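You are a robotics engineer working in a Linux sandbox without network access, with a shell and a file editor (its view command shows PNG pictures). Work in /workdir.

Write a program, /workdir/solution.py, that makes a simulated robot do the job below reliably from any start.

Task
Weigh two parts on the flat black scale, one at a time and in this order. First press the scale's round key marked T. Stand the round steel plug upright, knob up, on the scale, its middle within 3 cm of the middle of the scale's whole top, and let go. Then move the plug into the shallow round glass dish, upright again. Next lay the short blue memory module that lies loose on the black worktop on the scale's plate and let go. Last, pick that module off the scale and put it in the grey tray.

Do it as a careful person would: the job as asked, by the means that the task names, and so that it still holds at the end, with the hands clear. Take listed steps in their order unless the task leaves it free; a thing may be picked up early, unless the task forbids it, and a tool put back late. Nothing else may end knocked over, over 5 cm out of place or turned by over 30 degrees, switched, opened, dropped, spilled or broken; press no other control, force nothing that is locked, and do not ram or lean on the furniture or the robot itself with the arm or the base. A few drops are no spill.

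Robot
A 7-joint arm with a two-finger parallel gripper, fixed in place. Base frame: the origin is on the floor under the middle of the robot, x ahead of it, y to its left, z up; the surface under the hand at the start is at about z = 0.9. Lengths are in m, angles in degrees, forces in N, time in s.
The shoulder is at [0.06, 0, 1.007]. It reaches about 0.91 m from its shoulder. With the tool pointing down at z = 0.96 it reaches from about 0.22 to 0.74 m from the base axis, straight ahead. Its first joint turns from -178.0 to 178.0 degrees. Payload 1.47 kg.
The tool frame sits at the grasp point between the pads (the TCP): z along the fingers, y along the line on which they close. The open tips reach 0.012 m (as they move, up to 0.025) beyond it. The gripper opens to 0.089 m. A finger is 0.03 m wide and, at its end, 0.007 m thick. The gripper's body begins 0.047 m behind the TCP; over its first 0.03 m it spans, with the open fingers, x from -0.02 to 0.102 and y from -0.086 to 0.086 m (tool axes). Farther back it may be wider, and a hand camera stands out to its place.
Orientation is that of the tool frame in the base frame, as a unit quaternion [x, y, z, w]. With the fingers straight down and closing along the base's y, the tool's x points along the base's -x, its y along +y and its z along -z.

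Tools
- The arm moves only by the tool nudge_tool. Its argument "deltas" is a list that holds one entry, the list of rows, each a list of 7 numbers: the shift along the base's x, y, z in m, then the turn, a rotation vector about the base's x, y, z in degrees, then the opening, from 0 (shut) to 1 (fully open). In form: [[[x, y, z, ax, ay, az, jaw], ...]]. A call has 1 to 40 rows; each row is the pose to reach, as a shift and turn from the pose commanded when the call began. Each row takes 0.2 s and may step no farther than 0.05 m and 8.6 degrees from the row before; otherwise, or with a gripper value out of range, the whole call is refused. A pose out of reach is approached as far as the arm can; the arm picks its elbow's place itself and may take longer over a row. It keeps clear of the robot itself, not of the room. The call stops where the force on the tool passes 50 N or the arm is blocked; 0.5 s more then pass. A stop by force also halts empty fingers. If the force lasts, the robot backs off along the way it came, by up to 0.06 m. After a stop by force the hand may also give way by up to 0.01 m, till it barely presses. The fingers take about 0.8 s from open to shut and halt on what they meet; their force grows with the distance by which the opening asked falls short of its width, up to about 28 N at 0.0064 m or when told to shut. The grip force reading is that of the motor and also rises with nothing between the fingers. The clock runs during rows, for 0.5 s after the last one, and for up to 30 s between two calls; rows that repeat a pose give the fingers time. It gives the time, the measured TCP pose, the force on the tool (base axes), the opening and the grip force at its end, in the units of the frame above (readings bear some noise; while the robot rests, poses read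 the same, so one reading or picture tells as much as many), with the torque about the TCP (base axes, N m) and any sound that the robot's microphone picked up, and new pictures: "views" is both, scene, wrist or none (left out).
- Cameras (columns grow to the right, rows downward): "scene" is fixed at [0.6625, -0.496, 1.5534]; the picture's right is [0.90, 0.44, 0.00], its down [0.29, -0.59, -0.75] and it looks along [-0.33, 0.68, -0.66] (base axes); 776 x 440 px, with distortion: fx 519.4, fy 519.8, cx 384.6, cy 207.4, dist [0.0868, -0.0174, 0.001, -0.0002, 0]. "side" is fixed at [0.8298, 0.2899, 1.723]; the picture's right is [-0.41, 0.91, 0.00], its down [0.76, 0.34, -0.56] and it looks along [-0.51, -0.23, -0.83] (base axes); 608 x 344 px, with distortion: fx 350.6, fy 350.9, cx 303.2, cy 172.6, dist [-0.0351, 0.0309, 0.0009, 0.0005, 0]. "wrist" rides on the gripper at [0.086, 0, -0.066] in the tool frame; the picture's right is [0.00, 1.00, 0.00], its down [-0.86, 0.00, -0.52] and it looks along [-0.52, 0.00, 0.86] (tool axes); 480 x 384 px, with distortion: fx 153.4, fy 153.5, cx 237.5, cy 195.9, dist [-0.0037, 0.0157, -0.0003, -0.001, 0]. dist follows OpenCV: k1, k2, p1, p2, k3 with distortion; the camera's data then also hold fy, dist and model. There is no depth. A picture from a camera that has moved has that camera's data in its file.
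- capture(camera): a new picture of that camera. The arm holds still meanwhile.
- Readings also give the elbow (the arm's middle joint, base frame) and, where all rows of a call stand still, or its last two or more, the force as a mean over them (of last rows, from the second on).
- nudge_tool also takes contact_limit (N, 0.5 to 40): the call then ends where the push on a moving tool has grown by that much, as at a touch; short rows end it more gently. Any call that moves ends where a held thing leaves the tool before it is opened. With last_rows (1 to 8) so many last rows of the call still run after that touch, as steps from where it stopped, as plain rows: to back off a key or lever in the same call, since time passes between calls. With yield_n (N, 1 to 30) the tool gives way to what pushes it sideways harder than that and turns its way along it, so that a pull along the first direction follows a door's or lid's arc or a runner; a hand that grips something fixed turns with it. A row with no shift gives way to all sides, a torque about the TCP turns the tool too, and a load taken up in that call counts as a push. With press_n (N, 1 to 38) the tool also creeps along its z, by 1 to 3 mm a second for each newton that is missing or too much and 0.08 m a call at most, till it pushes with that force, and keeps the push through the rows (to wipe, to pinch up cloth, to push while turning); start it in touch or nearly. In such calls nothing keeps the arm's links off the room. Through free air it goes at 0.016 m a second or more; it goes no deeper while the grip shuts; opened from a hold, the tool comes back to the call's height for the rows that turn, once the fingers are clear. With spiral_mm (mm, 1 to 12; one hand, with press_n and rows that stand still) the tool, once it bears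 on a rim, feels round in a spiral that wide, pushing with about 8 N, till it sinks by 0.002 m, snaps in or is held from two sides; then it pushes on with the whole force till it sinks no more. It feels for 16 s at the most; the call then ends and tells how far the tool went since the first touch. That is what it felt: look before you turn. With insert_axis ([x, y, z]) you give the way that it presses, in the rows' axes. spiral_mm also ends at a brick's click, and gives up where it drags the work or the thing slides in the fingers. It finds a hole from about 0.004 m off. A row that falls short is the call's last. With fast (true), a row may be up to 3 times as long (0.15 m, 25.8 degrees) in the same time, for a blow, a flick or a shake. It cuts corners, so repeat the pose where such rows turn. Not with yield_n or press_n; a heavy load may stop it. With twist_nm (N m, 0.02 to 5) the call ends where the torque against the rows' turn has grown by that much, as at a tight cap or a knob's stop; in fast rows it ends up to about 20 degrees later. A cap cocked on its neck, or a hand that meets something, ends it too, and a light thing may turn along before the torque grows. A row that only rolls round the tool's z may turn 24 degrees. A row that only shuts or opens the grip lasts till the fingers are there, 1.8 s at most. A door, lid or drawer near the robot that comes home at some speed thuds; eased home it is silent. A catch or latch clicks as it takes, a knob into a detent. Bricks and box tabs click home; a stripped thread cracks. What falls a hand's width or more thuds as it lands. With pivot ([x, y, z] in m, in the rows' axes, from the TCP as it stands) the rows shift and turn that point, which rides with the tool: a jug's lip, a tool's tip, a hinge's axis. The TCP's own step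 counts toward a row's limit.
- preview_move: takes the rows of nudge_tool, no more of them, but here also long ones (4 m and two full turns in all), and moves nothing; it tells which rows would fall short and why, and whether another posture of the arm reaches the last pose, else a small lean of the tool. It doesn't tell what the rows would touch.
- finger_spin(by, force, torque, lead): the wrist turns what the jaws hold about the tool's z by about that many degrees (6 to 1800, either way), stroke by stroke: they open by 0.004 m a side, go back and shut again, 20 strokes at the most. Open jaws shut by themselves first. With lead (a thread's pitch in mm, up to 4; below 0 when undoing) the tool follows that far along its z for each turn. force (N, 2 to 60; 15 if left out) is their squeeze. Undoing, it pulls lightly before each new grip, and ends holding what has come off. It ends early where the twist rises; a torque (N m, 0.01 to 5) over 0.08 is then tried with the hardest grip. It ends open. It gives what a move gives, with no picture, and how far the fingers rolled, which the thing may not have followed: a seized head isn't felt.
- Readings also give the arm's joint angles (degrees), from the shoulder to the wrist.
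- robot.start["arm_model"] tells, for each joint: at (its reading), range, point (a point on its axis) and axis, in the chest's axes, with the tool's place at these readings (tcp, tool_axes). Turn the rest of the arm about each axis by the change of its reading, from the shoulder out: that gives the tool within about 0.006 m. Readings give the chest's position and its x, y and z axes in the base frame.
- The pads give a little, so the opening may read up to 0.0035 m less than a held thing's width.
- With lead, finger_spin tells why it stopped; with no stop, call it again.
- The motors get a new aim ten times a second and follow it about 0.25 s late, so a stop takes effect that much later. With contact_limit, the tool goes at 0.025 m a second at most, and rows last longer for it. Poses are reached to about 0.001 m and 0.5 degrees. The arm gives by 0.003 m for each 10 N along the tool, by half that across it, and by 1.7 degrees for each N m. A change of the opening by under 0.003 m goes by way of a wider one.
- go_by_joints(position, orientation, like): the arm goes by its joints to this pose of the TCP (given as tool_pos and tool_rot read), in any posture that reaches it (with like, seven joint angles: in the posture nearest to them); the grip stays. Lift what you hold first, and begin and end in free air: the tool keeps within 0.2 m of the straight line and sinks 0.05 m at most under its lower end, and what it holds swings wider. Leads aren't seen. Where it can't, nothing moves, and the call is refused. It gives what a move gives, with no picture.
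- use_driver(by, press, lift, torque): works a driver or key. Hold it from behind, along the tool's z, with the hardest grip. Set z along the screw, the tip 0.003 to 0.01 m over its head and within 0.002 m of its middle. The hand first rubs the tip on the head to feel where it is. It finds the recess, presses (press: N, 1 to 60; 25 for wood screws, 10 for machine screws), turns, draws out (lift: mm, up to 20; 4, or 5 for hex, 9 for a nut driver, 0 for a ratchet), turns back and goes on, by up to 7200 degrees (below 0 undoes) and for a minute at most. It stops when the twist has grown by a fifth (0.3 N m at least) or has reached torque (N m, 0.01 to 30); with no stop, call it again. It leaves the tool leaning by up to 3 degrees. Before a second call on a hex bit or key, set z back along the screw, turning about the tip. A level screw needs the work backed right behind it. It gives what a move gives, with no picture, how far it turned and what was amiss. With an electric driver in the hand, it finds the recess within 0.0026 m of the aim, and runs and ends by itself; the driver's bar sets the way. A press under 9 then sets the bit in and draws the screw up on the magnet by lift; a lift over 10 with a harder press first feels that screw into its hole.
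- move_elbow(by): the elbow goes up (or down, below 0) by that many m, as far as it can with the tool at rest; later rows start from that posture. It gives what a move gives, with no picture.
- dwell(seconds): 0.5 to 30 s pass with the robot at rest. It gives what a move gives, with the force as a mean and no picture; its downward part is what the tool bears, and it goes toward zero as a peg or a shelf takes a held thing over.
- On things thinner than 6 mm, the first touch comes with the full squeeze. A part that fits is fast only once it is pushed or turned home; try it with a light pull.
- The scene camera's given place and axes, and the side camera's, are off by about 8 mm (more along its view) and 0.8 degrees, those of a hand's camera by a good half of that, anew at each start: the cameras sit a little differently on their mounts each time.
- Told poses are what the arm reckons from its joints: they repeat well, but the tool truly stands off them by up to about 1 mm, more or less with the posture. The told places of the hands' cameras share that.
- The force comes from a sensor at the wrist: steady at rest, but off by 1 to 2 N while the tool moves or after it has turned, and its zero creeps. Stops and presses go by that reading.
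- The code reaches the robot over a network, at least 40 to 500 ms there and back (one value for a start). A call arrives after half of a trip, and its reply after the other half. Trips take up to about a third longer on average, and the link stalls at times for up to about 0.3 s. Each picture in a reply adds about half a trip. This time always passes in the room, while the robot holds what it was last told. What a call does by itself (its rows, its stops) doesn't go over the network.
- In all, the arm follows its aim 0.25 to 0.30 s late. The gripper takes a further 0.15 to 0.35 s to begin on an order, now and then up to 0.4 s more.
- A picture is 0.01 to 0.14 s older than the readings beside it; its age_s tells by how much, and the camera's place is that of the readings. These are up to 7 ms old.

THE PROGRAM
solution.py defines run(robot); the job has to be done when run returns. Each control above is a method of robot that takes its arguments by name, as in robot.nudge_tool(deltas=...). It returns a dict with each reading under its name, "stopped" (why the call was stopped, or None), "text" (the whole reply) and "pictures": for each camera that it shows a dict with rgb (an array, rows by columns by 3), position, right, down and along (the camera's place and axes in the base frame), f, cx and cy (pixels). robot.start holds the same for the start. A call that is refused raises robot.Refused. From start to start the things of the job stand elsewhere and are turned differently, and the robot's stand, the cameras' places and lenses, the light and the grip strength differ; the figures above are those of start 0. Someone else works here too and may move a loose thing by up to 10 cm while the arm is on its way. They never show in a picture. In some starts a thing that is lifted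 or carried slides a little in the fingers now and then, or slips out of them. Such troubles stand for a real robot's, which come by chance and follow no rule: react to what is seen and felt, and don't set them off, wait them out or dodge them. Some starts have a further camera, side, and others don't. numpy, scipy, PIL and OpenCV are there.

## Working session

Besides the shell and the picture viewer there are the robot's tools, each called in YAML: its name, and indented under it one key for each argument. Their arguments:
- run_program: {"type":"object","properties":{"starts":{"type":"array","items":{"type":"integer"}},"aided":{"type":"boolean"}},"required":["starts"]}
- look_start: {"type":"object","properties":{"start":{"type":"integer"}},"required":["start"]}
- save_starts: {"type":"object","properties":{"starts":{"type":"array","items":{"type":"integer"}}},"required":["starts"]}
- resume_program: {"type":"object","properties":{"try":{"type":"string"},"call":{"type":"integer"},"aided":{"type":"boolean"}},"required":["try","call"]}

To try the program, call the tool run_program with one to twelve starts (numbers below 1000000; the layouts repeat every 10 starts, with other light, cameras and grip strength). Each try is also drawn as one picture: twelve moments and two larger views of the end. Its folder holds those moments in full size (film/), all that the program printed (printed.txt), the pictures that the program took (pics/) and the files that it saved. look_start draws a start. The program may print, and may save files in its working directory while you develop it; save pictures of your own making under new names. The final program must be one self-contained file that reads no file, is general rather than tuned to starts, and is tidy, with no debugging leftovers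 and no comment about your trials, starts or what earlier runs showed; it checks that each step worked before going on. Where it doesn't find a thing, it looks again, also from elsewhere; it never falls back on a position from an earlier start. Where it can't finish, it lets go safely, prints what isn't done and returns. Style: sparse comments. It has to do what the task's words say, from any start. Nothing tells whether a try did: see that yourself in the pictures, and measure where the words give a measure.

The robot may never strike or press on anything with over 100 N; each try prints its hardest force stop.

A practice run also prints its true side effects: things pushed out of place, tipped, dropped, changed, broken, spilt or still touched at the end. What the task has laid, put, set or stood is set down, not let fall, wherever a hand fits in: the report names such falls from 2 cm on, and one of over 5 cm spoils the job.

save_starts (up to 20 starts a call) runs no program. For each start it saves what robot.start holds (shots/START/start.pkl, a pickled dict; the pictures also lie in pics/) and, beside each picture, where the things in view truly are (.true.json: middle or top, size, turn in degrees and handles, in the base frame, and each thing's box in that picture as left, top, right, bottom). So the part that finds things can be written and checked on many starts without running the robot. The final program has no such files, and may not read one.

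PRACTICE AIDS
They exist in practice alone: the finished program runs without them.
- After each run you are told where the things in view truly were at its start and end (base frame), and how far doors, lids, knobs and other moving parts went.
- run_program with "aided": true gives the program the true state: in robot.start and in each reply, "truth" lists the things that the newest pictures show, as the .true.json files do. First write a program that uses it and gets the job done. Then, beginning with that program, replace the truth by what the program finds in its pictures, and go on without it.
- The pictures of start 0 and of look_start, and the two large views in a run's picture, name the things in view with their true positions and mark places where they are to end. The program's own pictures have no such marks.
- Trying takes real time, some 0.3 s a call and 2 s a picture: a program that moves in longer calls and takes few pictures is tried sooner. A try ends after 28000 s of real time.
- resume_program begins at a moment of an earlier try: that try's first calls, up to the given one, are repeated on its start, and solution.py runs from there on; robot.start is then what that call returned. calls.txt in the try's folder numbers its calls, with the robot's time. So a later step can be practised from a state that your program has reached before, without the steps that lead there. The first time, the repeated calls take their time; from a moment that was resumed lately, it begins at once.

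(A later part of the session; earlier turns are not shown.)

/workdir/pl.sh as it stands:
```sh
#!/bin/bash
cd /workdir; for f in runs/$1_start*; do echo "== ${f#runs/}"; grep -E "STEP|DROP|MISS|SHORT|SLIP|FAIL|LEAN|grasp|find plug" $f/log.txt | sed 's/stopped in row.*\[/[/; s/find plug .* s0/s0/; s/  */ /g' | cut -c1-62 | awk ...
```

run_program:
  starts: [0,3,5,8,4,9]
  aided: true

```text
start 0: the program ran to its end; ended at 478 s after 204 calls; force stops 0; side effects: none; picture: runs/027_start0/film.png
truly, at the start (base frame, m): bench scale tare button middle [0.579, -0.135, 0.919], slid to -0.0 (shut 0.0, open 0.002); plug middle [0.38, 0.026, 0.913], turned -108.0 degrees; bench scale pan top [0.614, -0.023, 0.918], turned -45.0 degrees; glass dish middle [0.362, 0.291, 0.907], turned 13.0 degrees; laptop memory module middle [0.596, 0.233, 0.905], turned 117.0 degrees; laptop tray middle [0.476, 0.162, 0.916], turned 146.0 degrees; white vent plug middle [0.46, 0.53, 1.014], turned -45.0 degrees; white vent plug middle [0.502, 0.5, 1.034], turned -45.0 degrees; blue ported cap middle [0.513, 0.501, 0.976], turned -45.0 degrees; blue ported cap middle [0.469, 0.54, 0.966], turned -45.0 degrees; memory module middle [0.422, 0.48, 0.933], turned -71.0 degrees; bluish PTFE tubing middle [0.523, 0.547, 1.047]; memory module middle [0.394, 0.495, 0.919], turned -71.0 degrees; memory module middle [0.407, 0.491, 0.919], turned -71.0 degrees; memory module middle [0.432, 0.485, 0.92], turned -71.0 degrees; slotted board rack middle [0.418, 0.493, 0.915], turned -71.0 degrees
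truly, at the end (base frame, m): bench scale tare button middle [0.579, -0.135, 0.919], slid to -0.0 (shut 0.0, open 0.002); plug middle [0.355, 0.315, 0.917], turned -127.0 degrees; bench scale pan top [0.614, -0.023, 0.918], turned -45.0 degrees; glass dish middle [0.354, 0.315, 0.907], turned 19.0 degrees; laptop memory module middle [0.596, 0.233, 0.905], turned 117.0 degrees; laptop tray middle [0.479, 0.162, 0.916], turned 145.0 degrees; memory module middle [0.422, 0.48, 0.933], turned -71.0 degrees; memory module middle [0.394, 0.495, 0.919], turned -71.0 degrees; memory module middle [0.407, 0.491, 0.919], turned -71.0 degrees; memory module middle [0.432, 0.485, 0.92], turned -71.0 degrees; slotted board rack middle [0.418, 0.493, 0.915], turned -71.0 degrees; flow cell middle [0.527, 0.418, 0.943], turned -67.0 degrees; memory module middle [0.435, 0.51, 0.919], turned -71.0 degrees; white vent plug middle [0.46, 0.53, 1.014], turned -45.0 degrees; white vent plug middle [0.502, 0.5, 1.034], turned -45.0 degrees; blue ported cap middle [0.513, 0.501, 0.976], turned -45.0 degrees
truly, parts that move: bench scale tare button slides from 0 (shut) to 2 (open) mm: -0 at the start, -0 to -0 on the way, -0 at the end; white tube clamp turns from 0 (shut) to 60 (open) degrees: -0 at the start, -0 to -0 on the way, -0 at the end; pump power switch turns from -14 (shut) to 14 (open) degrees: 14 at the start, 14 to 14 on the way, 14 at the end

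start 3: the program ran to its end; ended at 259 s after 118 calls; force stops 0; side effects: none; picture: runs/027_start3/film.png
truly, at the start (base frame, m): bench scale tare button middle [0.65, -0.064, 0.919], slid to -0.0 (shut 0.0, open 0.002); plug middle [0.501, 0.059, 0.913], turned -129.0 degrees; bench scale pan top [0.684, 0.048, 0.918], turned -45.0 degrees; glass dish middle [0.334, 0.26, 0.907], turned -64.0 degrees; laptop memory module middle [0.666, 0.304, 0.905], turned 117.0 degrees; laptop tray middle [0.516, 0.219, 0.916], turned -45.0 degrees; laptop memory module middle [0.478, 0.231, 0.905], turned -38.0 degrees; bench scale middle [0.672, 0.036, 0.909], turned -45.0 degrees
truly, at the end (base frame, m): bench scale tare button middle [0.65, -0.064, 0.919], slid to -0.0 (shut 0.0, open 0.002); plug middle [0.324, 0.269, 0.917], turned 176.0 degrees; bench scale pan top [0.684, 0.048, 0.918], turned -45.0 degrees; glass dish middle [0.324, 0.269, 0.907], turned -65.0 degrees; laptop memory module middle [0.666, 0.304, 0.905], turned 117.0 degrees; laptop tray middle [0.516, 0.22, 0.916], turned -45.0 degrees; laptop memory module middle [0.478, 0.232, 0.905], turned -38.0 degrees; memory module middle [0.493, 0.551, 0.933], turned -71.0 degrees; memory module middle [0.464, 0.566, 0.919], turned -71.0 degrees; memory module middle [0.477, 0.562, 0.919], turned -71.0 degrees; memory module middle [0.503, 0.556, 0.92], turned -71.0 degrees; slotted board rack middle [0.488, 0.564, 0.915], turned -71.0 degrees; flow cell middle [0.598, 0.489, 0.943], turned -66.0 degrees; memory module middle [0.506, 0.581, 0.919], turned -71.0 degrees; memory module middle [0.665, 0.327, 0.902], turned -54.0 degrees; thin PTFE tubing middle [0.642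, 0.464, 0.972]
truly, parts that move: bench scale tare button slides from 0 (shut) to 2 (open) mm: -0 at the start, -0 to -0 on the way, -0 at the end; white tube clamp turns from 0 (shut) to 60 (open) degrees: -0 at the start, -0 to -0 on the way, -0 at the end

start 5: the program ran to its end; ended at 255 s after 114 calls; force stops 0; side effects: none; picture: runs/027_start5/film.png
truly, at the start (base frame, m): bench scale tare button middle [0.579, -0.135, 0.919], slid to -0.0 (shut 0.0, open 0.002); plug middle [0.344, 0.025, 0.913], turned -91.0 degrees; bench scale pan top [0.614, -0.022, 0.918], turned -45.0 degrees; glass dish middle [0.237, 0.269, 0.907], turned 66.0 degrees; laptop memory module middle [0.596, 0.233, 0.905], turned 117.0 degrees; laptop tray middle [0.466, 0.142, 0.916], turned 107.0 degrees; bench scale middle [0.601, -0.035, 0.909], turned -45.0 degrees; laptop memory module middle [0.494, 0.114, 0.905], turned 114.0 degrees; pump plug middle [0.802, -0.155, 1.07], turned -45.0 degrees
truly, at the end (base frame, m): bench scale tare button middle [0.579, -0.135, 0.919], slid to -0.0 (shut 0.0, open 0.002); plug middle [0.23, 0.275, 0.917], turned -154.0 degrees; bench scale pan top [0.614, -0.022, 0.918], turned -45.0 degrees; glass dish middle [0.23, 0.275, 0.907], turned 67.0 degrees; laptop memory module middle [0.596, 0.233, 0.905], turned 117.0 degrees; laptop tray middle [0.466, 0.142, 0.916], turned 107.0 degrees; memory module middle [0.394, 0.495, 0.919], turned -71.0 degrees; memory module middle [0.422, 0.48, 0.933], turned -71.0 degrees; memory module middle [0.407, 0.491, 0.919], turned -71.0 degrees; slotted board rack middle [0.418, 0.494, 0.915], turned -71.0 degrees; memory module middle [0.432, 0.485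, 0.92], turned -71.0 degrees; memory module middle [0.435, 0.51, 0.919], turned -71.0 degrees; flow cell middle [0.527, 0.418, 0.943], turned -66.0 degrees; white vent plug middle [0.459, 0.53, 1.014], turned -45.0 degrees; white vent plug middle [0.502, 0.5, 1.034], turned -45.0 degrees; blue ported cap middle [0.469, 0.54, 0.966], turned -45.0 degrees
truly, parts that move: bench scale tare button slides from 0 (shut) to 2 (open) mm: -0 at the start, -0 to -0 on the way, -0 at the end; white tube clamp turns from 0 (shut) to 60 (open) degrees: -0 at the start, -0 to -0 on the way, -0 at the end; pump power switch turns from -14 (shut) to 14 (open) degrees: 14 at the start, 14 to 14 on the way, 14 at the end

start 8: the program ran to its end; ended at 251 s after 113 calls; force stops 0; side effects: none; picture: runs/027_start8/film.png
truly, at the start (base frame, m): bench scale tare button middle [0.685, -0.1, 0.919], slid to -0.0 (shut 0.0, open 0.002); plug middle [0.485, 0.049, 0.913], turned -34.0 degrees; bench scale pan top [0.72, 0.013, 0.918], turned -45.0 degrees; glass dish middle [0.251, 0.292, 0.907], turned -13.0 degrees; laptop memory module middle [0.702, 0.268, 0.905], turned 117.0 degrees; laptop tray middle [0.523, 0.214, 0.916], turned -40.0 degrees; bench scale middle [0.707, 0.0, 0.909], turned -45.0 degrees
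truly, at the end (base frame, m): bench scale tare button middle [0.685, -0.1, 0.919], slid to -0.0 (shut 0.0, open 0.002); plug middle [0.244, 0.297, 0.917], turned 96.0 degrees; bench scale pan top [0.72, 0.013, 0.918], turned -45.0 degrees; glass dish middle [0.244, 0.297, 0.907], turned -14.0 degrees; laptop memory module middle [0.702, 0.268, 0.905], turned 117.0 degrees; laptop tray middle [0.524, 0.215, 0.916], turned -40.0 degrees; laptop memory module middle [0.484, 0.224, 0.905], turned -33.0 degrees; memory module middle [0.5, 0.531, 0.919], turned -71.0 degrees; memory module middle [0.513, 0.527, 0.919], turned -71.0 degrees; memory module middle [0.529, 0.515, 0.933], turned -71.0 degrees; slotted board rack middle [0.524, 0.529, 0.915], turned -71.0 degrees; memory module middle [0.538, 0.52, 0.92], turned -71.0 degrees; memory module middle [0.541, 0.546, 0.919], turned -71.0 degrees; white vent plug middle [0.566, 0.565, 1.014], turned -45.0 degrees; flow cell middle [0.634, 0.453, 0.943], turned -67.0 degrees; blue ported cap middle [0.575, 0.575, 0.966], turned -45.0 degrees
truly, parts that move: bench scale tare button slides from 0 (shut) to 2 (open) mm: -0 at the start, -0 to -0 on the way, -0 at the end; white tube clamp turns from 0 (shut) to 60 (open) degrees: -0 at the start, -0 to -0 on the way, -0 at the end; pump power switch turns from -14 (shut) to 14 (open) degrees: 14 at the start, 14 to 14 on the way, 14 at the end

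start 4: the program ran to its end; ended at 399 s after 193 calls; force stops 0; side effects: none; picture: runs/027_start4/film.png
truly, at the start (base frame, m): bench scale tare button middle [0.615, -0.17, 0.919], slid to -0.0 (shut 0.0, open 0.002); plug middle [0.418, -0.019, 0.913], turned 57.0 degrees; bench scale pan top [0.649, -0.058, 0.918], turned -45.0 degrees; glass dish middle [0.268, 0.231, 0.907], turned -164.0 degrees; laptop memory module middle [0.631, 0.198, 0.905], turned 117.0 degrees; laptop tray middle [0.496, 0.127, 0.916], turned -26.0 degrees; laptop memory module middle [0.455, 0.126, 0.905], turned -19.0 degrees; memory module middle [0.63, 0.221, 0.902], turned -54.0 degrees; luer collar middle [0.647, 0.372, 1.136], turned -46.0 degrees; memory module middle [0.634, 0.262, 0.901], turned -54.0 degrees; flow cell middle [0.563, 0.383, 0.943], turned -66.0 degrees; bench scale middle [0.636, -0.07, 0.909], turned -45.0 degrees; thick silicone tubing middle [0.638, 0.39, 1.087]; memory module middle [0.458, 0.445, 0.933], turned -71.0 degrees; white vent plug middle [0.537, 0.464, 1.034], turned -45.0 degrees; thin PTFE tubing middle [0.717, 0.337, 1.154]
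truly, at the end (base frame, m): bench scale tare button middle [0.615, -0.17, 0.919], slid to -0.0 (shut 0.0, open 0.002); plug middle [0.258, 0.24, 0.917], turned 92.0 degrees; bench scale pan top [0.649, -0.058, 0.918], turned -45.0 degrees; glass dish middle [0.258, 0.24, 0.907], turned -165.0 degrees; laptop memory module middle [0.631, 0.198, 0.905], turned 117.0 degrees; laptop tray middle [0.494, 0.131, 0.916], turned -26.0 degrees; laptop memory module middle [0.453, 0.129, 0.905], turned -19.0 degrees; memory module middle [0.429, 0.46, 0.919], turned -71.0 degrees; memory module middle [0.458, 0.445, 0.933], turned -71.0 degrees; memory module middle [0.442, 0.456, 0.919], turned -71.0 degrees; slotted board rack middle [0.453, 0.458, 0.915], turned -71.0 degrees; memory module middle [0.468, 0.45, 0.92], turned -71.0 degrees; memory module middle [0.471, 0.475, 0.919], turned -71.0 degrees; flow cell middle [0.563, 0.383, 0.943], turned -66.0 degrees; white vent plug middle [0.495, 0.495, 1.014], turned -45.0 degrees; blue ported cap middle [0.504, 0.505, 0.966], turned -45.0 degrees
truly, parts that move: bench scale tare button slides from 0 (shut) to 2 (open) mm: -0 at the start, -0 to -0 on the way, -0 at the end; white tube clamp turns from 0 (shut) to 60 (open) degrees: -0 at the start, -0 to -0 on the way, -0 at the end; pump power switch turns from -14 (shut) to 14 (open) degrees: 14 at the start, 14 to 14 on the way, 14 at the end; tube clamp catch slides from 0 (shut) to 5 (open) mm: -0 at the start, -0 to -0 on the way, -0 at the end
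SLIP [0.5424 0.0156 0.9664]

start 9: the program ran to its end; ended at 307 s after 127 calls; force stops 0; side effects: none; picture: runs/027_start9/film.png
truly, at the start (base frame, m): bench scale tare button middle [0.579, -0.135, 0.919], slid to -0.0 (shut 0.0, open 0.002); plug middle [0.338, 0.03, 0.913], turned 30.0 degrees; bench scale pan top [0.614, -0.022, 0.918], turned -45.0 degrees; glass dish middle [0.137, 0.232, 0.907], turned 40.0 degrees; laptop memory module middle [0.596, 0.233, 0.905], turned 117.0 degrees; laptop tray middle [0.445, 0.149, 0.916], turned -45.0 degrees; laptop memory module middle [0.407, 0.161, 0.905], turned -38.0 degrees; bench scale middle [0.601, -0.035, 0.909], turned -45.0 degrees; memory module middle [0.594, 0.256, 0.902], turned -54.0 degrees; pump plug middle [0.802, -0.155, 1.07], turned -45.0 degrees
truly, at the end (base frame, m): bench scale tare button middle [0.579, -0.135, 0.919], slid to -0.0 (shut 0.0, open 0.002); plug middle [0.131, 0.237, 0.917], turned 99.0 degrees; bench scale pan top [0.614, -0.022, 0.918], turned -45.0 degrees; glass dish middle [0.131, 0.237, 0.907], turned 38.0 degrees; laptop memory module middle [0.596, 0.233, 0.905], turned 117.0 degrees; laptop tray middle [0.446, 0.149, 0.916], turned -45.0 degrees; laptop memory module middle [0.407, 0.161, 0.905], turned -38.0 degrees; memory module middle [0.394, 0.495, 0.919], turned -71.0 degrees; memory module middle [0.407, 0.491, 0.919], turned -71.0 degrees; memory module middle [0.422, 0.48, 0.933], turned -71.0 degrees; slotted board rack middle [0.418, 0.494, 0.915], turned -71.0 degrees; memory module middle [0.432, 0.485, 0.92], turned -71.0 degrees; memory module middle [0.435, 0.51, 0.919], turned -71.0 degrees; flow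 cell middle [0.527, 0.418, 0.943], turned -66.0 degrees
truly, parts that move: bench scale tare button slides from 0 (shut) to 2 (open) mm: -0 at the start, -0 to -0 on the way, -0 at the end; white tube clamp turns from 0 (shut) to 60 (open) degrees: -0 at the start, -0 to -0 on the way, -0 at the end; pump rotor turns from 0 (shut) to 360 (open) degrees: -0 at the start, -0 to -0 on the way, -0 at the end
```

```bash
cd /workdir; ./pl.sh 027; grep "find dish" runs/027_start0/log.txt
```

```text
== 027_start0
STEP weigh_plug; s0.75 d1 err 2.1 z0.913 t0; grasp 0.0208; DROP [ 0.518 -0.017 0.975 69.604 0. -2.061]; s0.71 d1 err 1.9 z0.931 t0; grasp 0.0208; s0.71 d0 err 1.8 z0.931 t0; STEP store_plug; s0.73 d0 err 1.8 z0.931 t0; grasp 0.0208; DROP [ 0.374 0.228 0.975 132.404 0. 0.455]; s0.45 d7 err 5.0 z0.937 t18; LEAN 21 174 0.49 [0.372 0.232 0.9 ]; MISS the fingers did not get down beside the knob [0.364; s0.45 d6 err 6.8 z0.937 t17; LEAN 21 174 0.49 [0.372 0.232 0.9 ]; MISS the fingers did not get down beside the knob [0.364; s0.38 d3 err 7.7 z0.937 t17; MISS the fingers did not get down beside the knob [0.374; s0.46 d4 err 6.8 z0.937 t17; LEAN 39 297 0.49 [0.378 0.23 0.9 ]; MISS the fingers did not close on it None [0.3843 0.2167; grasp 0.0077; s0.43 d1 err 7.0 z0.937 t15; MISS the fingers did not get down beside the knob [0.382; s0.47 d5 err 4.0 z0.937 t15; LEAN 21 192 0.5 [0.372 0.24 0.9 ]; MISS the fingers did not get down beside the knob [0.362; s0.48 d6 err 12.6 z0.936 t25; LEAN 21 189 0.59 [0.374 0.241 0.9 ]; MISS the fingers did not get down beside the knob [0.365; s0.46 d8 err 11.3 z0.936 t24; LEAN 21 190 0.6 [0.374 0.241 0.9 ]; MISS the fingers did not get down beside the knob [0.366; s0.49 d2 err 12.6 z0.936 t24; LEAN 21 186 0.63 [0.374 0.24 0.9 ]; MISS the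 fingers did not get down beside the knob [0.367; s0.54 d1 err 11.2 z0.936 t22; LEAN 21 189 0.64 [0.374 0.24 0.9 ]; grasp 0.0224; s0.76 d0 err 1.7 z0.931 t0; grasp 0.0203; s0.62 d1 err 2.3 z0.917 t0
== 027_start3
STEP weigh_plug; s0.75 d0 err 1.1 z0.913 t0; grasp 0.0195; DROP [ 0.59 0.041 0.974 98.822 0. -1.919]; s0.73 d1 err 1.3 z0.931 t0; grasp 0.0207; s0.78 d1 err 0.4 z0.931 t0; STEP store_plug; s0.75 d1 err 0.7 z0.931 t0; grasp 0.0207; DROP [ 0.407 0.228 0.974 116.027 0. -2.08 ]; s0.33 d7 err 15.3 z0.932 t42; LEAN 39 217 0.47 [0.407 0.225 0.9 ]; grasp 0.0213; s0.78 d21 err 0.7 z0.931 t0; MISS the plug is not in its place on the scale None [0.6; s0.77 d1 err 0.0 z0.931 t0; grasp 0.0207; s0.68 d0 err 1.2 z0.917 t0
== 027_start4
STEP weigh_plug; s0.69 d1 err 2.0 z0.913 t0; grasp 0.0208; DROP [ 0.614 -0.048 0.975 62.911 0. 0.908]; s0.73 d1 err 1.7 z0.931 t0; grasp 0.02; s0.72 d0 err 1.6 z0.931 t0; STEP store_plug; s0.72 d0 err 1.4 z0.931 t0; grasp 0.02; DROP [ 0.558 0.025 0.975 74.611 0. -0.643]; s0.30 d6 err 9.0 z0.933 t41; MISS the plug was not seen from close up None [0.5554 0.; s0.29 d8 err 9.1 z0.933 t41; MISS the plug was not seen from close up None [0.5577 0.; s0.30 d7 err 9.0 z0.933 t41; MISS the plug was not seen from close up None [0.5569 0.; s0.29 d7 err 9.0 z0.933 t41; MISS the plug was not seen from close up None [0.557 0.0; s0.30 d7 err 9.0 z0.933 t41; MISS the plug was not seen from close up None [0.5575 0.; s0.34 d2 err 17.4 z0.933 t41; MISS the fingers did not get down beside the knob [0.551; s0.36 d7 err 17.8 z0.931 t38; MISS the fingers did not get down beside the knob [0.550; s0.45 d9 err 14.4 z0.930 t34; LEAN 21 41 0.48 [0.547 0.017 0.9 ]; MISS the fingers did not get down beside the knob [0.553; s0.38 d4 err 12.6 z0.930 t34; grasp 0.0187; SLIP [0.5424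 0.0156 0.9664] 0.0075; s0.52 d1 err 1.1 z0.913 t0; grasp 0.0203; s0.73 d1 err 1.7 z0.931 t0; grasp 0.0203; s0.61 d1 err 1.1 z0.917 t0
== 027_start5
STEP weigh_plug; s0.76 d0 err 1.1 z0.913 t0; grasp 0.0199; DROP [ 0.497 -0.011 0.975 83.453 0. -1.693]; s0.59 d13 err 3.9 z0.924 t21; LEAN 21 133 0.76 [ 0.488 -0.002 0.9 ]; grasp 0.0204; s0.80 d5 err 1.2 z0.931 t0; STEP store_plug; s0.78 d1 err 1.7 z0.931 t0; grasp 0.0196; DROP [ 0.265 0.259 0.974 106.162 0. 2.056]; s0.50 d21 err 6.2 z0.926 t23; LEAN 21 359 0.7 [0.279 0.274 0.9 ]; grasp 0.0204; s0.77 d1 err 1.4 z0.931 t0; grasp 0.0199; s0.74 d1 err 0.4 z0.917 t0
== 027_start8
STEP weigh_plug; s0.71 d1 err 2.2 z0.913 t0; grasp 0.0208; DROP [ 0.636 0.033 0.974 84.05 0. 1.844]; s0.68 d1 err 1.1 z0.931 t0; grasp 0.0203; s0.71 d0 err 0.4 z0.931 t0; STEP store_plug; s0.67 d1 err 1.3 z0.931 t0; grasp 0.0203; DROP [ 0.464 0.169 0.975 112.769 0. 5.918]; s0.39 d5 err 8.7 z0.931 t37; LEAN 39 229 0.5 [0.465 0.162 0.9 ]; grasp 0.0203; s0.66 d1 err 1.8 z0.931 t0; grasp 0.0203; s0.64 d1 err 1.2 z0.917 t0
== 027_start9
STEP weigh_plug; s0.81 d24 err 5.4 z0.914 t0; MISS the fingers did not close on it None [0.3569 0.0171 ; grasp 0.008; s0.79 d1 err 2.1 z0.913 t0; grasp 0.0204; DROP [ 0.514 -0.025 0.975 43.335 0. -6.844]; s0.77 d1 err 1.7 z0.931 t0; grasp 0.0196; s0.81 d1 err 1.9 z0.931 t0; STEP store_plug; s0.83 d1 err 1.9 z0.931 t0; grasp 0.0196; DROP [ 0.331 0.124 0.974 139.763 0. -0.75 ]; s0.74 d1 err 1.5 z0.913 t0; grasp 0.0196; s0.81 d1 err 2.3 z0.931 t0; grasp 0.0196; s0.68 d2 err 0.7 z0.917 t0
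[121]   find dish [0.361 0.292 0.9  ] y0 s0.41 d7 err 1.4
[124]   find dish [0.362 0.293 0.9  ] y0 s0.37 d8 err 2.1
[142]   find dish [0.361 0.292 0.9  ] y0 s0.39 d4 err 1.1
[414]   find dish [0.36  0.304 0.9  ] y0 s0.40 d12 err 0.7
[417]   find dish [0.361 0.305 0.9  ] y0 s0.52 d13 err 1.5
[441]   find dish [0.363 0.305 0.9  ] y0 s0.54 d2 err 2.8
```

```bash
cd /workdir && cat build.sh && wc -l head.py arm.py cam.py vision.py job.py && cat head.py arm.py cam.py
```

```text
#!/bin/bash
# build.sh        -> final solution.py ; build.sh dev [more patches] -> with logging
cd /workdir; cat head.py arm.py cam.py vision.py job.py > solution.py
if [ "$1" = dev ]; then shift; cat dev_log.py "$@" >> solution.py; fi
python -m pyflakes solution.py 2>/dev/null; python -c "import ast;ast.parse(open('solution.py').read())"; wc -l solution.py
   86 head.py
  188 arm.py
   88 cam.py
  233 vision.py
  418 job.py
 1013 total
"""Weighs the steel plug and the blue memory module on the bench scale and puts them away."""
from collections import namedtuple
from contextlib import suppress

import cv2
import numpy as np
from scipy.fft import fft2, ifft2, next_fast_len
from scipy.optimize import least_squares
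from scipy.spatial.transform import Rotation

TABLE = 0.9
SHOULDER = np.array([0.06, 0, 1.007])
ARM_LENGTH = 0.644              # from the shoulder to the wrist, short of full stretch
WRIST_TO_TCP = (0.247, 0.076)   # along the tool, and outward across it
MAX_OPENING = 0.0889
FINGER_WIDTH = 0.03
FINGER_PROFILE = [(0, .008), (.015, .009), (.021, .015), (.05, .029)]   # height over the tip, thickness
CAMERA_PLACE = (0.0863, 0, -0.065)
CLEAR_HEIGHT = 1.0              # of the TCP, when the empty hand crosses the bench
CARRY_HEIGHT = 0.941            # of a held thing's underside: just over the tray's rim
SNAG_FORCE = 1.1                # well over the module's weight and the sensor's noise
ATTEMPTS = 15

SCALE_SIZE = (0.22, 0.17)
SCALE_HEIGHT = 0.018
DISPLAY_SIZE = (0.0245, 0.0606)
DISPLAY_TO_MIDDLE = 0.085
DISPLAY_TO_PLATE = 0.104
DISPLAY_TO_KEY = 0.055
KEY_HEIGHT = 0.021
PLUG_RADIUS = 0.034
PLUG_DISC_HEIGHT = 0.0065
KNOB_HEIGHT = 0.022
DISH_HEIGHT = 0.015
DISH_DEPTH = 0.011
MODULE_SIZE = (0.068, 0.030)
TRAY_SIZE = (0.19, 0.124)
TRAY_HEIGHT = 0.032
TRAY_FLOOR = 0.004


class Missed(Exception):
    """A step did not come off and may be tried again."""


class Slipped(Missed):
    pass


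class FellShort(Missed):
    pass


class NotFound(Exception):
    pass


def check(condition, trouble):
    if not condition:
        raise Missed(trouble)


def at(p, z):
    return np.array([p[0], p[1], z], float)


def distance(p, q):
    return float(np.hypot(p[0] - q[0], p[1] - q[1]))


def heading(deg):
    return np.array([np.cos(np.radians(deg)), np.sin(np.radians(deg)), 0.0])


def azimuth(p):
    return np.degrees(np.arctan2(p[1] - SHOULDER[1], p[0] - SHOULDER[0]))


def turned(points, yaw):
    c, s = np.cos(np.radians(yaw)), np.sin(np.radians(yaw))
    return np.asarray(points) @ np.array([[c, s], [-s, c]])


def beyond(points, centre, yaw, size):
    """How far points lie outside a rectangle, along its length and across it."""
    return np.abs(turned(points[..., :2] - centre[:2], -yaw)) - np.divide(size, 2)

# ---------------------------------------------------------------- the arm

def attitude(yaw, pitch=0.0, roll=0.0):
    """Fingers down, camera on the side opposite to heading(yaw); pitch raises the camera."""
    return Rotation.from_euler('ZYX', [yaw, 180 + pitch, roll], degrees=True)


def pose_at(p, z, yaw, pitch=0.0, roll=0.0):
    return np.r_[at(p, z), yaw, pitch, roll]


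def easy_yaw(p):
    """A yaw that trails the camera along the bench, away from the tall things at its back."""
    return azimuth(p) + 80


def lined_up(p, yaw):
    """The yaw along the same line that the last joint reaches at this place."""
    lowest = azimuth(p) + 15
    return lowest + (yaw - lowest) % 180


def tip_reach(width):
    """How far the fingertips stand out beyond the TCP at this opening."""
    return np.interp(width, [0, .018, .03, .04, .049, .062, .071, .089],
                     [.0256, .026, .0258, .0252, .0243, .022, .0196, .0135])


def reachable(pose, point=(0, 0, 0)):
    """The TCP's pose that puts a point of the tool at this pose, leaning outward if the arm is too short."""
    out = heading(azimuth(pose))
    cos, sin, _ = heading(pose[3] - azimuth(pose))
    for lean in np.arange(0, 25, .25):
        angles = pose[3:] + [0, -lean * cos, lean * sin]
        along = attitude(*angles).apply([0, 0, 1])
        across = out - (out @ along) * along
        tcp = pose[:3] - attitude(*angles).apply(point)
        wrist = tcp - WRIST_TO_TCP[0] * along - WRIST_TO_TCP[1] * across / np.linalg.norm(across)
        if np.linalg.norm(wrist - SHOULDER) <= ARM_LENGTH:
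            break
    return np.r_[tcp, angles]


def tips_at(p, z, yaw, width, pitch=0.0, roll=0.0):
    """The pose with the fingertips either side of a place; of a pitched hand, their low corners."""
    corner = .003 - FINGER_WIDTH / 2 if pitch else 0
    return reachable(pose_at(p, z, yaw, pitch, roll), (corner, 0, tip_reach(width)))


def clearance(pose, width, walls):
    """The least gap from the fingers to boxes (centre, yaw, size, top, side); side is 1 outside, -1 inside."""
    points = [(x * FINGER_WIDTH, side * (width / 2 + y), tip_reach(width) - up)
              for up in np.linspace(0, .04, 11) for y in (0, np.interp(up, *np.transpose(FINGER_PROFILE)))
              for x in np.linspace(-.5, .5, 5) for side in (1, -1)]
    points = pose[:3] + attitude(*pose[3:]).apply(points)
    gaps = []
    for centre, yaw, size, top, side in walls:
        gaps.append(np.maximum(side * beyond(points, centre, yaw, size).max(1), points[:, 2] - top + .004).min())
    return min(gaps)


class Arm:
    """A pose is [x, y, z, yaw, pitch, roll]; yaw runs on unwrapped, as the last joint does."""

    def __init__(self, robot):
        self.robot = robot
        self.reply = robot.start
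        self.width = self.opening
        self.holding = False
        self.unloaded = 0.0
        self.pose = self.measured(180 - self.reply['joint angles'][6] + azimuth(self.position))

    @property
    def opening(self):
        return self.reply['opening']

    @property
    def position(self):
        return np.array(self.reply['tool_pos'], float)

    @property
    def rotation(self):
        return Rotation.from_quat(self.reply['tool_rot'])

    @property
    def burden(self):
        """The weight that the hand has taken up since it last began to feel its way down."""
        return self.unloaded - self.reply['force'][2]

    def measured(self, yaw):
        turn, pitch, roll = (attitude(yaw).inv() * self.rotation).as_euler('ZYX', degrees=True)
        return np.r_[self.position, yaw - turn, pitch, roll]

    def tips(self):
        """Height of each fingertip's lowest edge, the one on the tool's +y side first."""
        w = self.opening
        corners = np.array([(x * FINGER_WIDTH, w / 2 + y, tip_reach(w)) for x in (-.5, .5) for y in (0, .007)])
        return self.position[2] + [self.rotation.apply(corners * [1, side, 1])[:, 2].min() for side in (1, -1)]

    def unwind(self, p):
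        """Goes by the joints to a posture with the elbow up and the last joint mid-range."""
        yaw, az = easy_yaw(p), azimuth(p)
        self.reply = self.robot.go_by_joints(position=p.tolist(), orientation=attitude(yaw).as_quat().tolist(),
                                             like=[float(az), -5, 0, 90, 0, 95, float(180 - yaw + az)])
        self.pose = self.measured(yaw)

    def follow(self, poses, width=None, picture=False, **options):
        """Runs through the poses; returns False if the robot stopped on the way."""
        if width is not None:
            self.width = width
        jaw = float(np.clip(self.width / MAX_OPENING, 0, 1))
        while poses:
            count = 1
            while count < min(40, len(poses)) and abs(poses[count][3] - self.pose[3]) < 160:
                count += 1
            part, poses = poses[:count], poses[count:]
            back = attitude(*self.pose[3:]).inv()
            rows = [[*(q[:3] - self.pose[:3]), *(attitude(*q[3:]) * back).as_rotvec(degrees=True), jaw]
                    for q in part]
            if picture and not poses:
                options['views'] = 'wrist'
            self.reply = self.robot.nudge_tool(deltas=[np.array(rows).tolist()], **options)
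            stopped = self.reply['stopped']
            slipped = self.holding and ('left the' in (stopped or '') or self.opening < self.width + .002)
            if slipped:
                self.reply = self.robot.dwell(seconds=1)
            reached = self.measured((self.pose[3] + part[-1][3]) / 2)
            short = np.any(np.abs(reached - part[-1]) > np.repeat([.004, 3], 3))
            self.pose = reached if stopped or short else part[-1].copy()
            if slipped:
                self.holding = False
                raise Slipped('it slipped out of the fingers')
            if stopped:
                return False
            if short:
                raise FellShort('the arm could not reach the place')
        return True

    def move(self, pose=None, step=.035, rest=0, **options):
        if pose is None:
            return self.follow([self.pose], **options)
        change = reachable(pose) - self.pose
        count = int(np.ceil(max(1, np.linalg.norm(change[:3]) / step, np.abs(change[3:]).sum() / 6.5)))
        poses = [reachable(self.pose + change * k / count) for k in range(1, count + 1)]
        return self.follow(poses + poses[-1:] * rest, **options)

    def shift(self, dz, **options):
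        return self.move(self.pose + [0, 0, dz, 0, 0, 0], **options)

    def rise(self):
        if self.pose[2] < CLEAR_HEIGHT:
            self.shift(CLEAR_HEIGHT - self.pose[2])

    def travel(self, pose, **options):
        """The empty hand crosses over high; a held thing stays low, so that it cannot fall far."""
        if not self.holding and distance(pose, self.pose) > .04:
            self.rise()
            if pose[2] < CLEAR_HEIGHT:
                check(self.move(np.r_[at(pose, CLEAR_HEIGHT), pose[3:]]), 'the way was blocked')
        check(self.move(pose, **options), 'the way was blocked')

    def touch(self, pose, force=2.5, step=.0006):
        """Creeps toward the pose; returns whether something was met."""
        return not self.move(pose, step=step, contact_limit=force)

    def lower(self, expected, lowest, force=2.5):
        """Goes straight down till something is met, creeping from a little above the expected TCP height."""
        def down_to(z):
            return np.r_[at(self.pose, z), self.pose[3:]]

        self.unloaded = self.reply['force'][2]
        if self.pose[2] > expected + .009 and self.touch(down_to(expected + .008), force + 1.5, .003):
            return True
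        return self.touch(down_to(lowest), force)

    def grasp(self, width):
        """Squeezes with full force, but does not sweep on if nothing is there."""
        self.move(width=width - .012)
        check(width - .008 < self.opening < width + .004, 'the fingers did not close on it')
        self.holding = True

    def release(self, width):
        self.holding = False
        self.move(width=width)
        self.shift(.012, step=.004)
        self.rise()


# ---------------------------------------------------------------- pictures

def blur(image, sigma):
    return cv2.GaussianBlur(image, (0, 0), sigma)


def balanced(rgb):
    """Takes out the colour cast, judged by the greys, which are the coolest large part of the room."""
    soft = blur(rgb, 2)
    red, green, blue = soft[(soft.max(-1) < 240) & (soft.min(-1) > 15)].T
    if len(green) < 1000:
        return rgb
    return rgb / np.float32([np.percentile(red / green, 30), 1, np.percentile(blue / green, 70)])


class Picture:
    """One camera picture. `mount` is the camera's shift and turn from its told place, in its own axes."""

    def __init__(self, data, mount=None, opening=None):
        self.data = data
        self.rgb = balanced(np.asarray(data['rgb'], np.float32))
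        self.place(np.zeros(6) if mount is None else mount)
        self.clear = np.ones(self.rgb.shape[:2], np.float32)
        if opening is not None:
            self.hide_hand(opening)

    def place(self, mount):
        told = np.array([self.data[k] for k in ('right', 'down', 'along')], float)
        self.origin = np.asarray(self.data['position'], float) + mount[:3] @ told
        self.axes = Rotation.from_rotvec(mount[3:]).as_matrix().T @ told

    def lens(self, q):
        d = self.data
        depth = np.maximum(q[..., 2], 1e-3)
        x, y = q[..., 0] / depth, q[..., 1] / depth
        k1, k2, p1, p2, k3 = d.get('dist', np.zeros(5))
        r2 = np.minimum(x * x + y * y, 5.0)
        gain = 1 + r2 * (k1 + r2 * (k2 + r2 * k3))
        u = x * gain + 2 * p1 * x * y + p2 * (r2 + 2 * x * x)
        v = y * gain + 2 * p2 * x * y + p1 * (r2 + 2 * y * y)
        return np.stack([d['f'] * u + d['cx'], d.get('fy', d['f']) * v + d['cy']], -1)

    def project(self, points):
        return self.lens((np.asarray(points) - self.origin) @ self.axes.T)

    def hide_hand(self, opening):
        """Marks the pixels that the gripper's fingers and body cover."""
        tool_to_camera = np.array([[0, 1, 0], [-.856, 0, -.517], [-.517, 0, .856]])
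        tip = tip_reach(opening)
        sections = [(-.003, .008), *FINGER_PROFILE, (tip + .05, .056)]
        for side in (1, -1):
            rings = [[(x, side * (opening / 2 + y), tip - up) for x in (-.018, .018) for y in (-.004, thick + .004)]
                     for up, thick in sections]
            for a, b in zip(rings, rings[1:]):
                pixels = self.lens((np.array(a + b) - CAMERA_PLACE) @ tool_to_camera.T)
                cv2.fillConvexPoly(self.clear, cv2.convexHull(pixels.astype(np.int32)), 0)
        self.clear[int(self.data['cy'] + .6 * self.data['f']):] = 0

    def sample(self, points):
        """The colours at a 2-D array of points in the room, and whether each point is in view."""
        pixels = self.project(points).astype(np.float32)
        u, v = pixels[..., 0], pixels[..., 1]
        return (cv2.remap(self.rgb, u, v, cv2.INTER_CUBIC, borderMode=cv2.BORDER_REPLICATE),
                cv2.remap(self.clear, u, v, cv2.INTER_LINEAR) > .99)


def grid(centre, half, z, cell):
    """Points of a level square; columns run along x, rows along y."""
    steps = np.arange(-round(half / cell), round(half / cell) + 1) * cell
    x, y = np.meshgrid(centre[0] + steps, centre[1] + steps)
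    return np.stack([x, y, np.full_like(x, z)], -1)


def box_outline(length, width, centre=(0, 0), corner=.003, spacing=.002):
    """Rows of [x, y, outward normal] along the straight parts of a rectangle."""
    rows = []
    for axis, across, along in ((0, length, width), (1, width, length)):
        for side in (1, -1):
            for t in np.linspace(corner - along / 2, along / 2 - corner, int(along / spacing)):
                rows.append([side * across / 2, t, side, 0] if axis == 0 else [t, side * across / 2, 0, side])
    return np.array(rows) + [*centre, 0, 0]


def ring_outline(radius, centre=(0, 0), count=120):
    a = np.linspace(0, 2 * np.pi, count, endpoint=False)
    return np.c_[radius * np.cos(a) + centre[0], radius * np.sin(a) + centre[1], np.cos(a), np.sin(a)]
```

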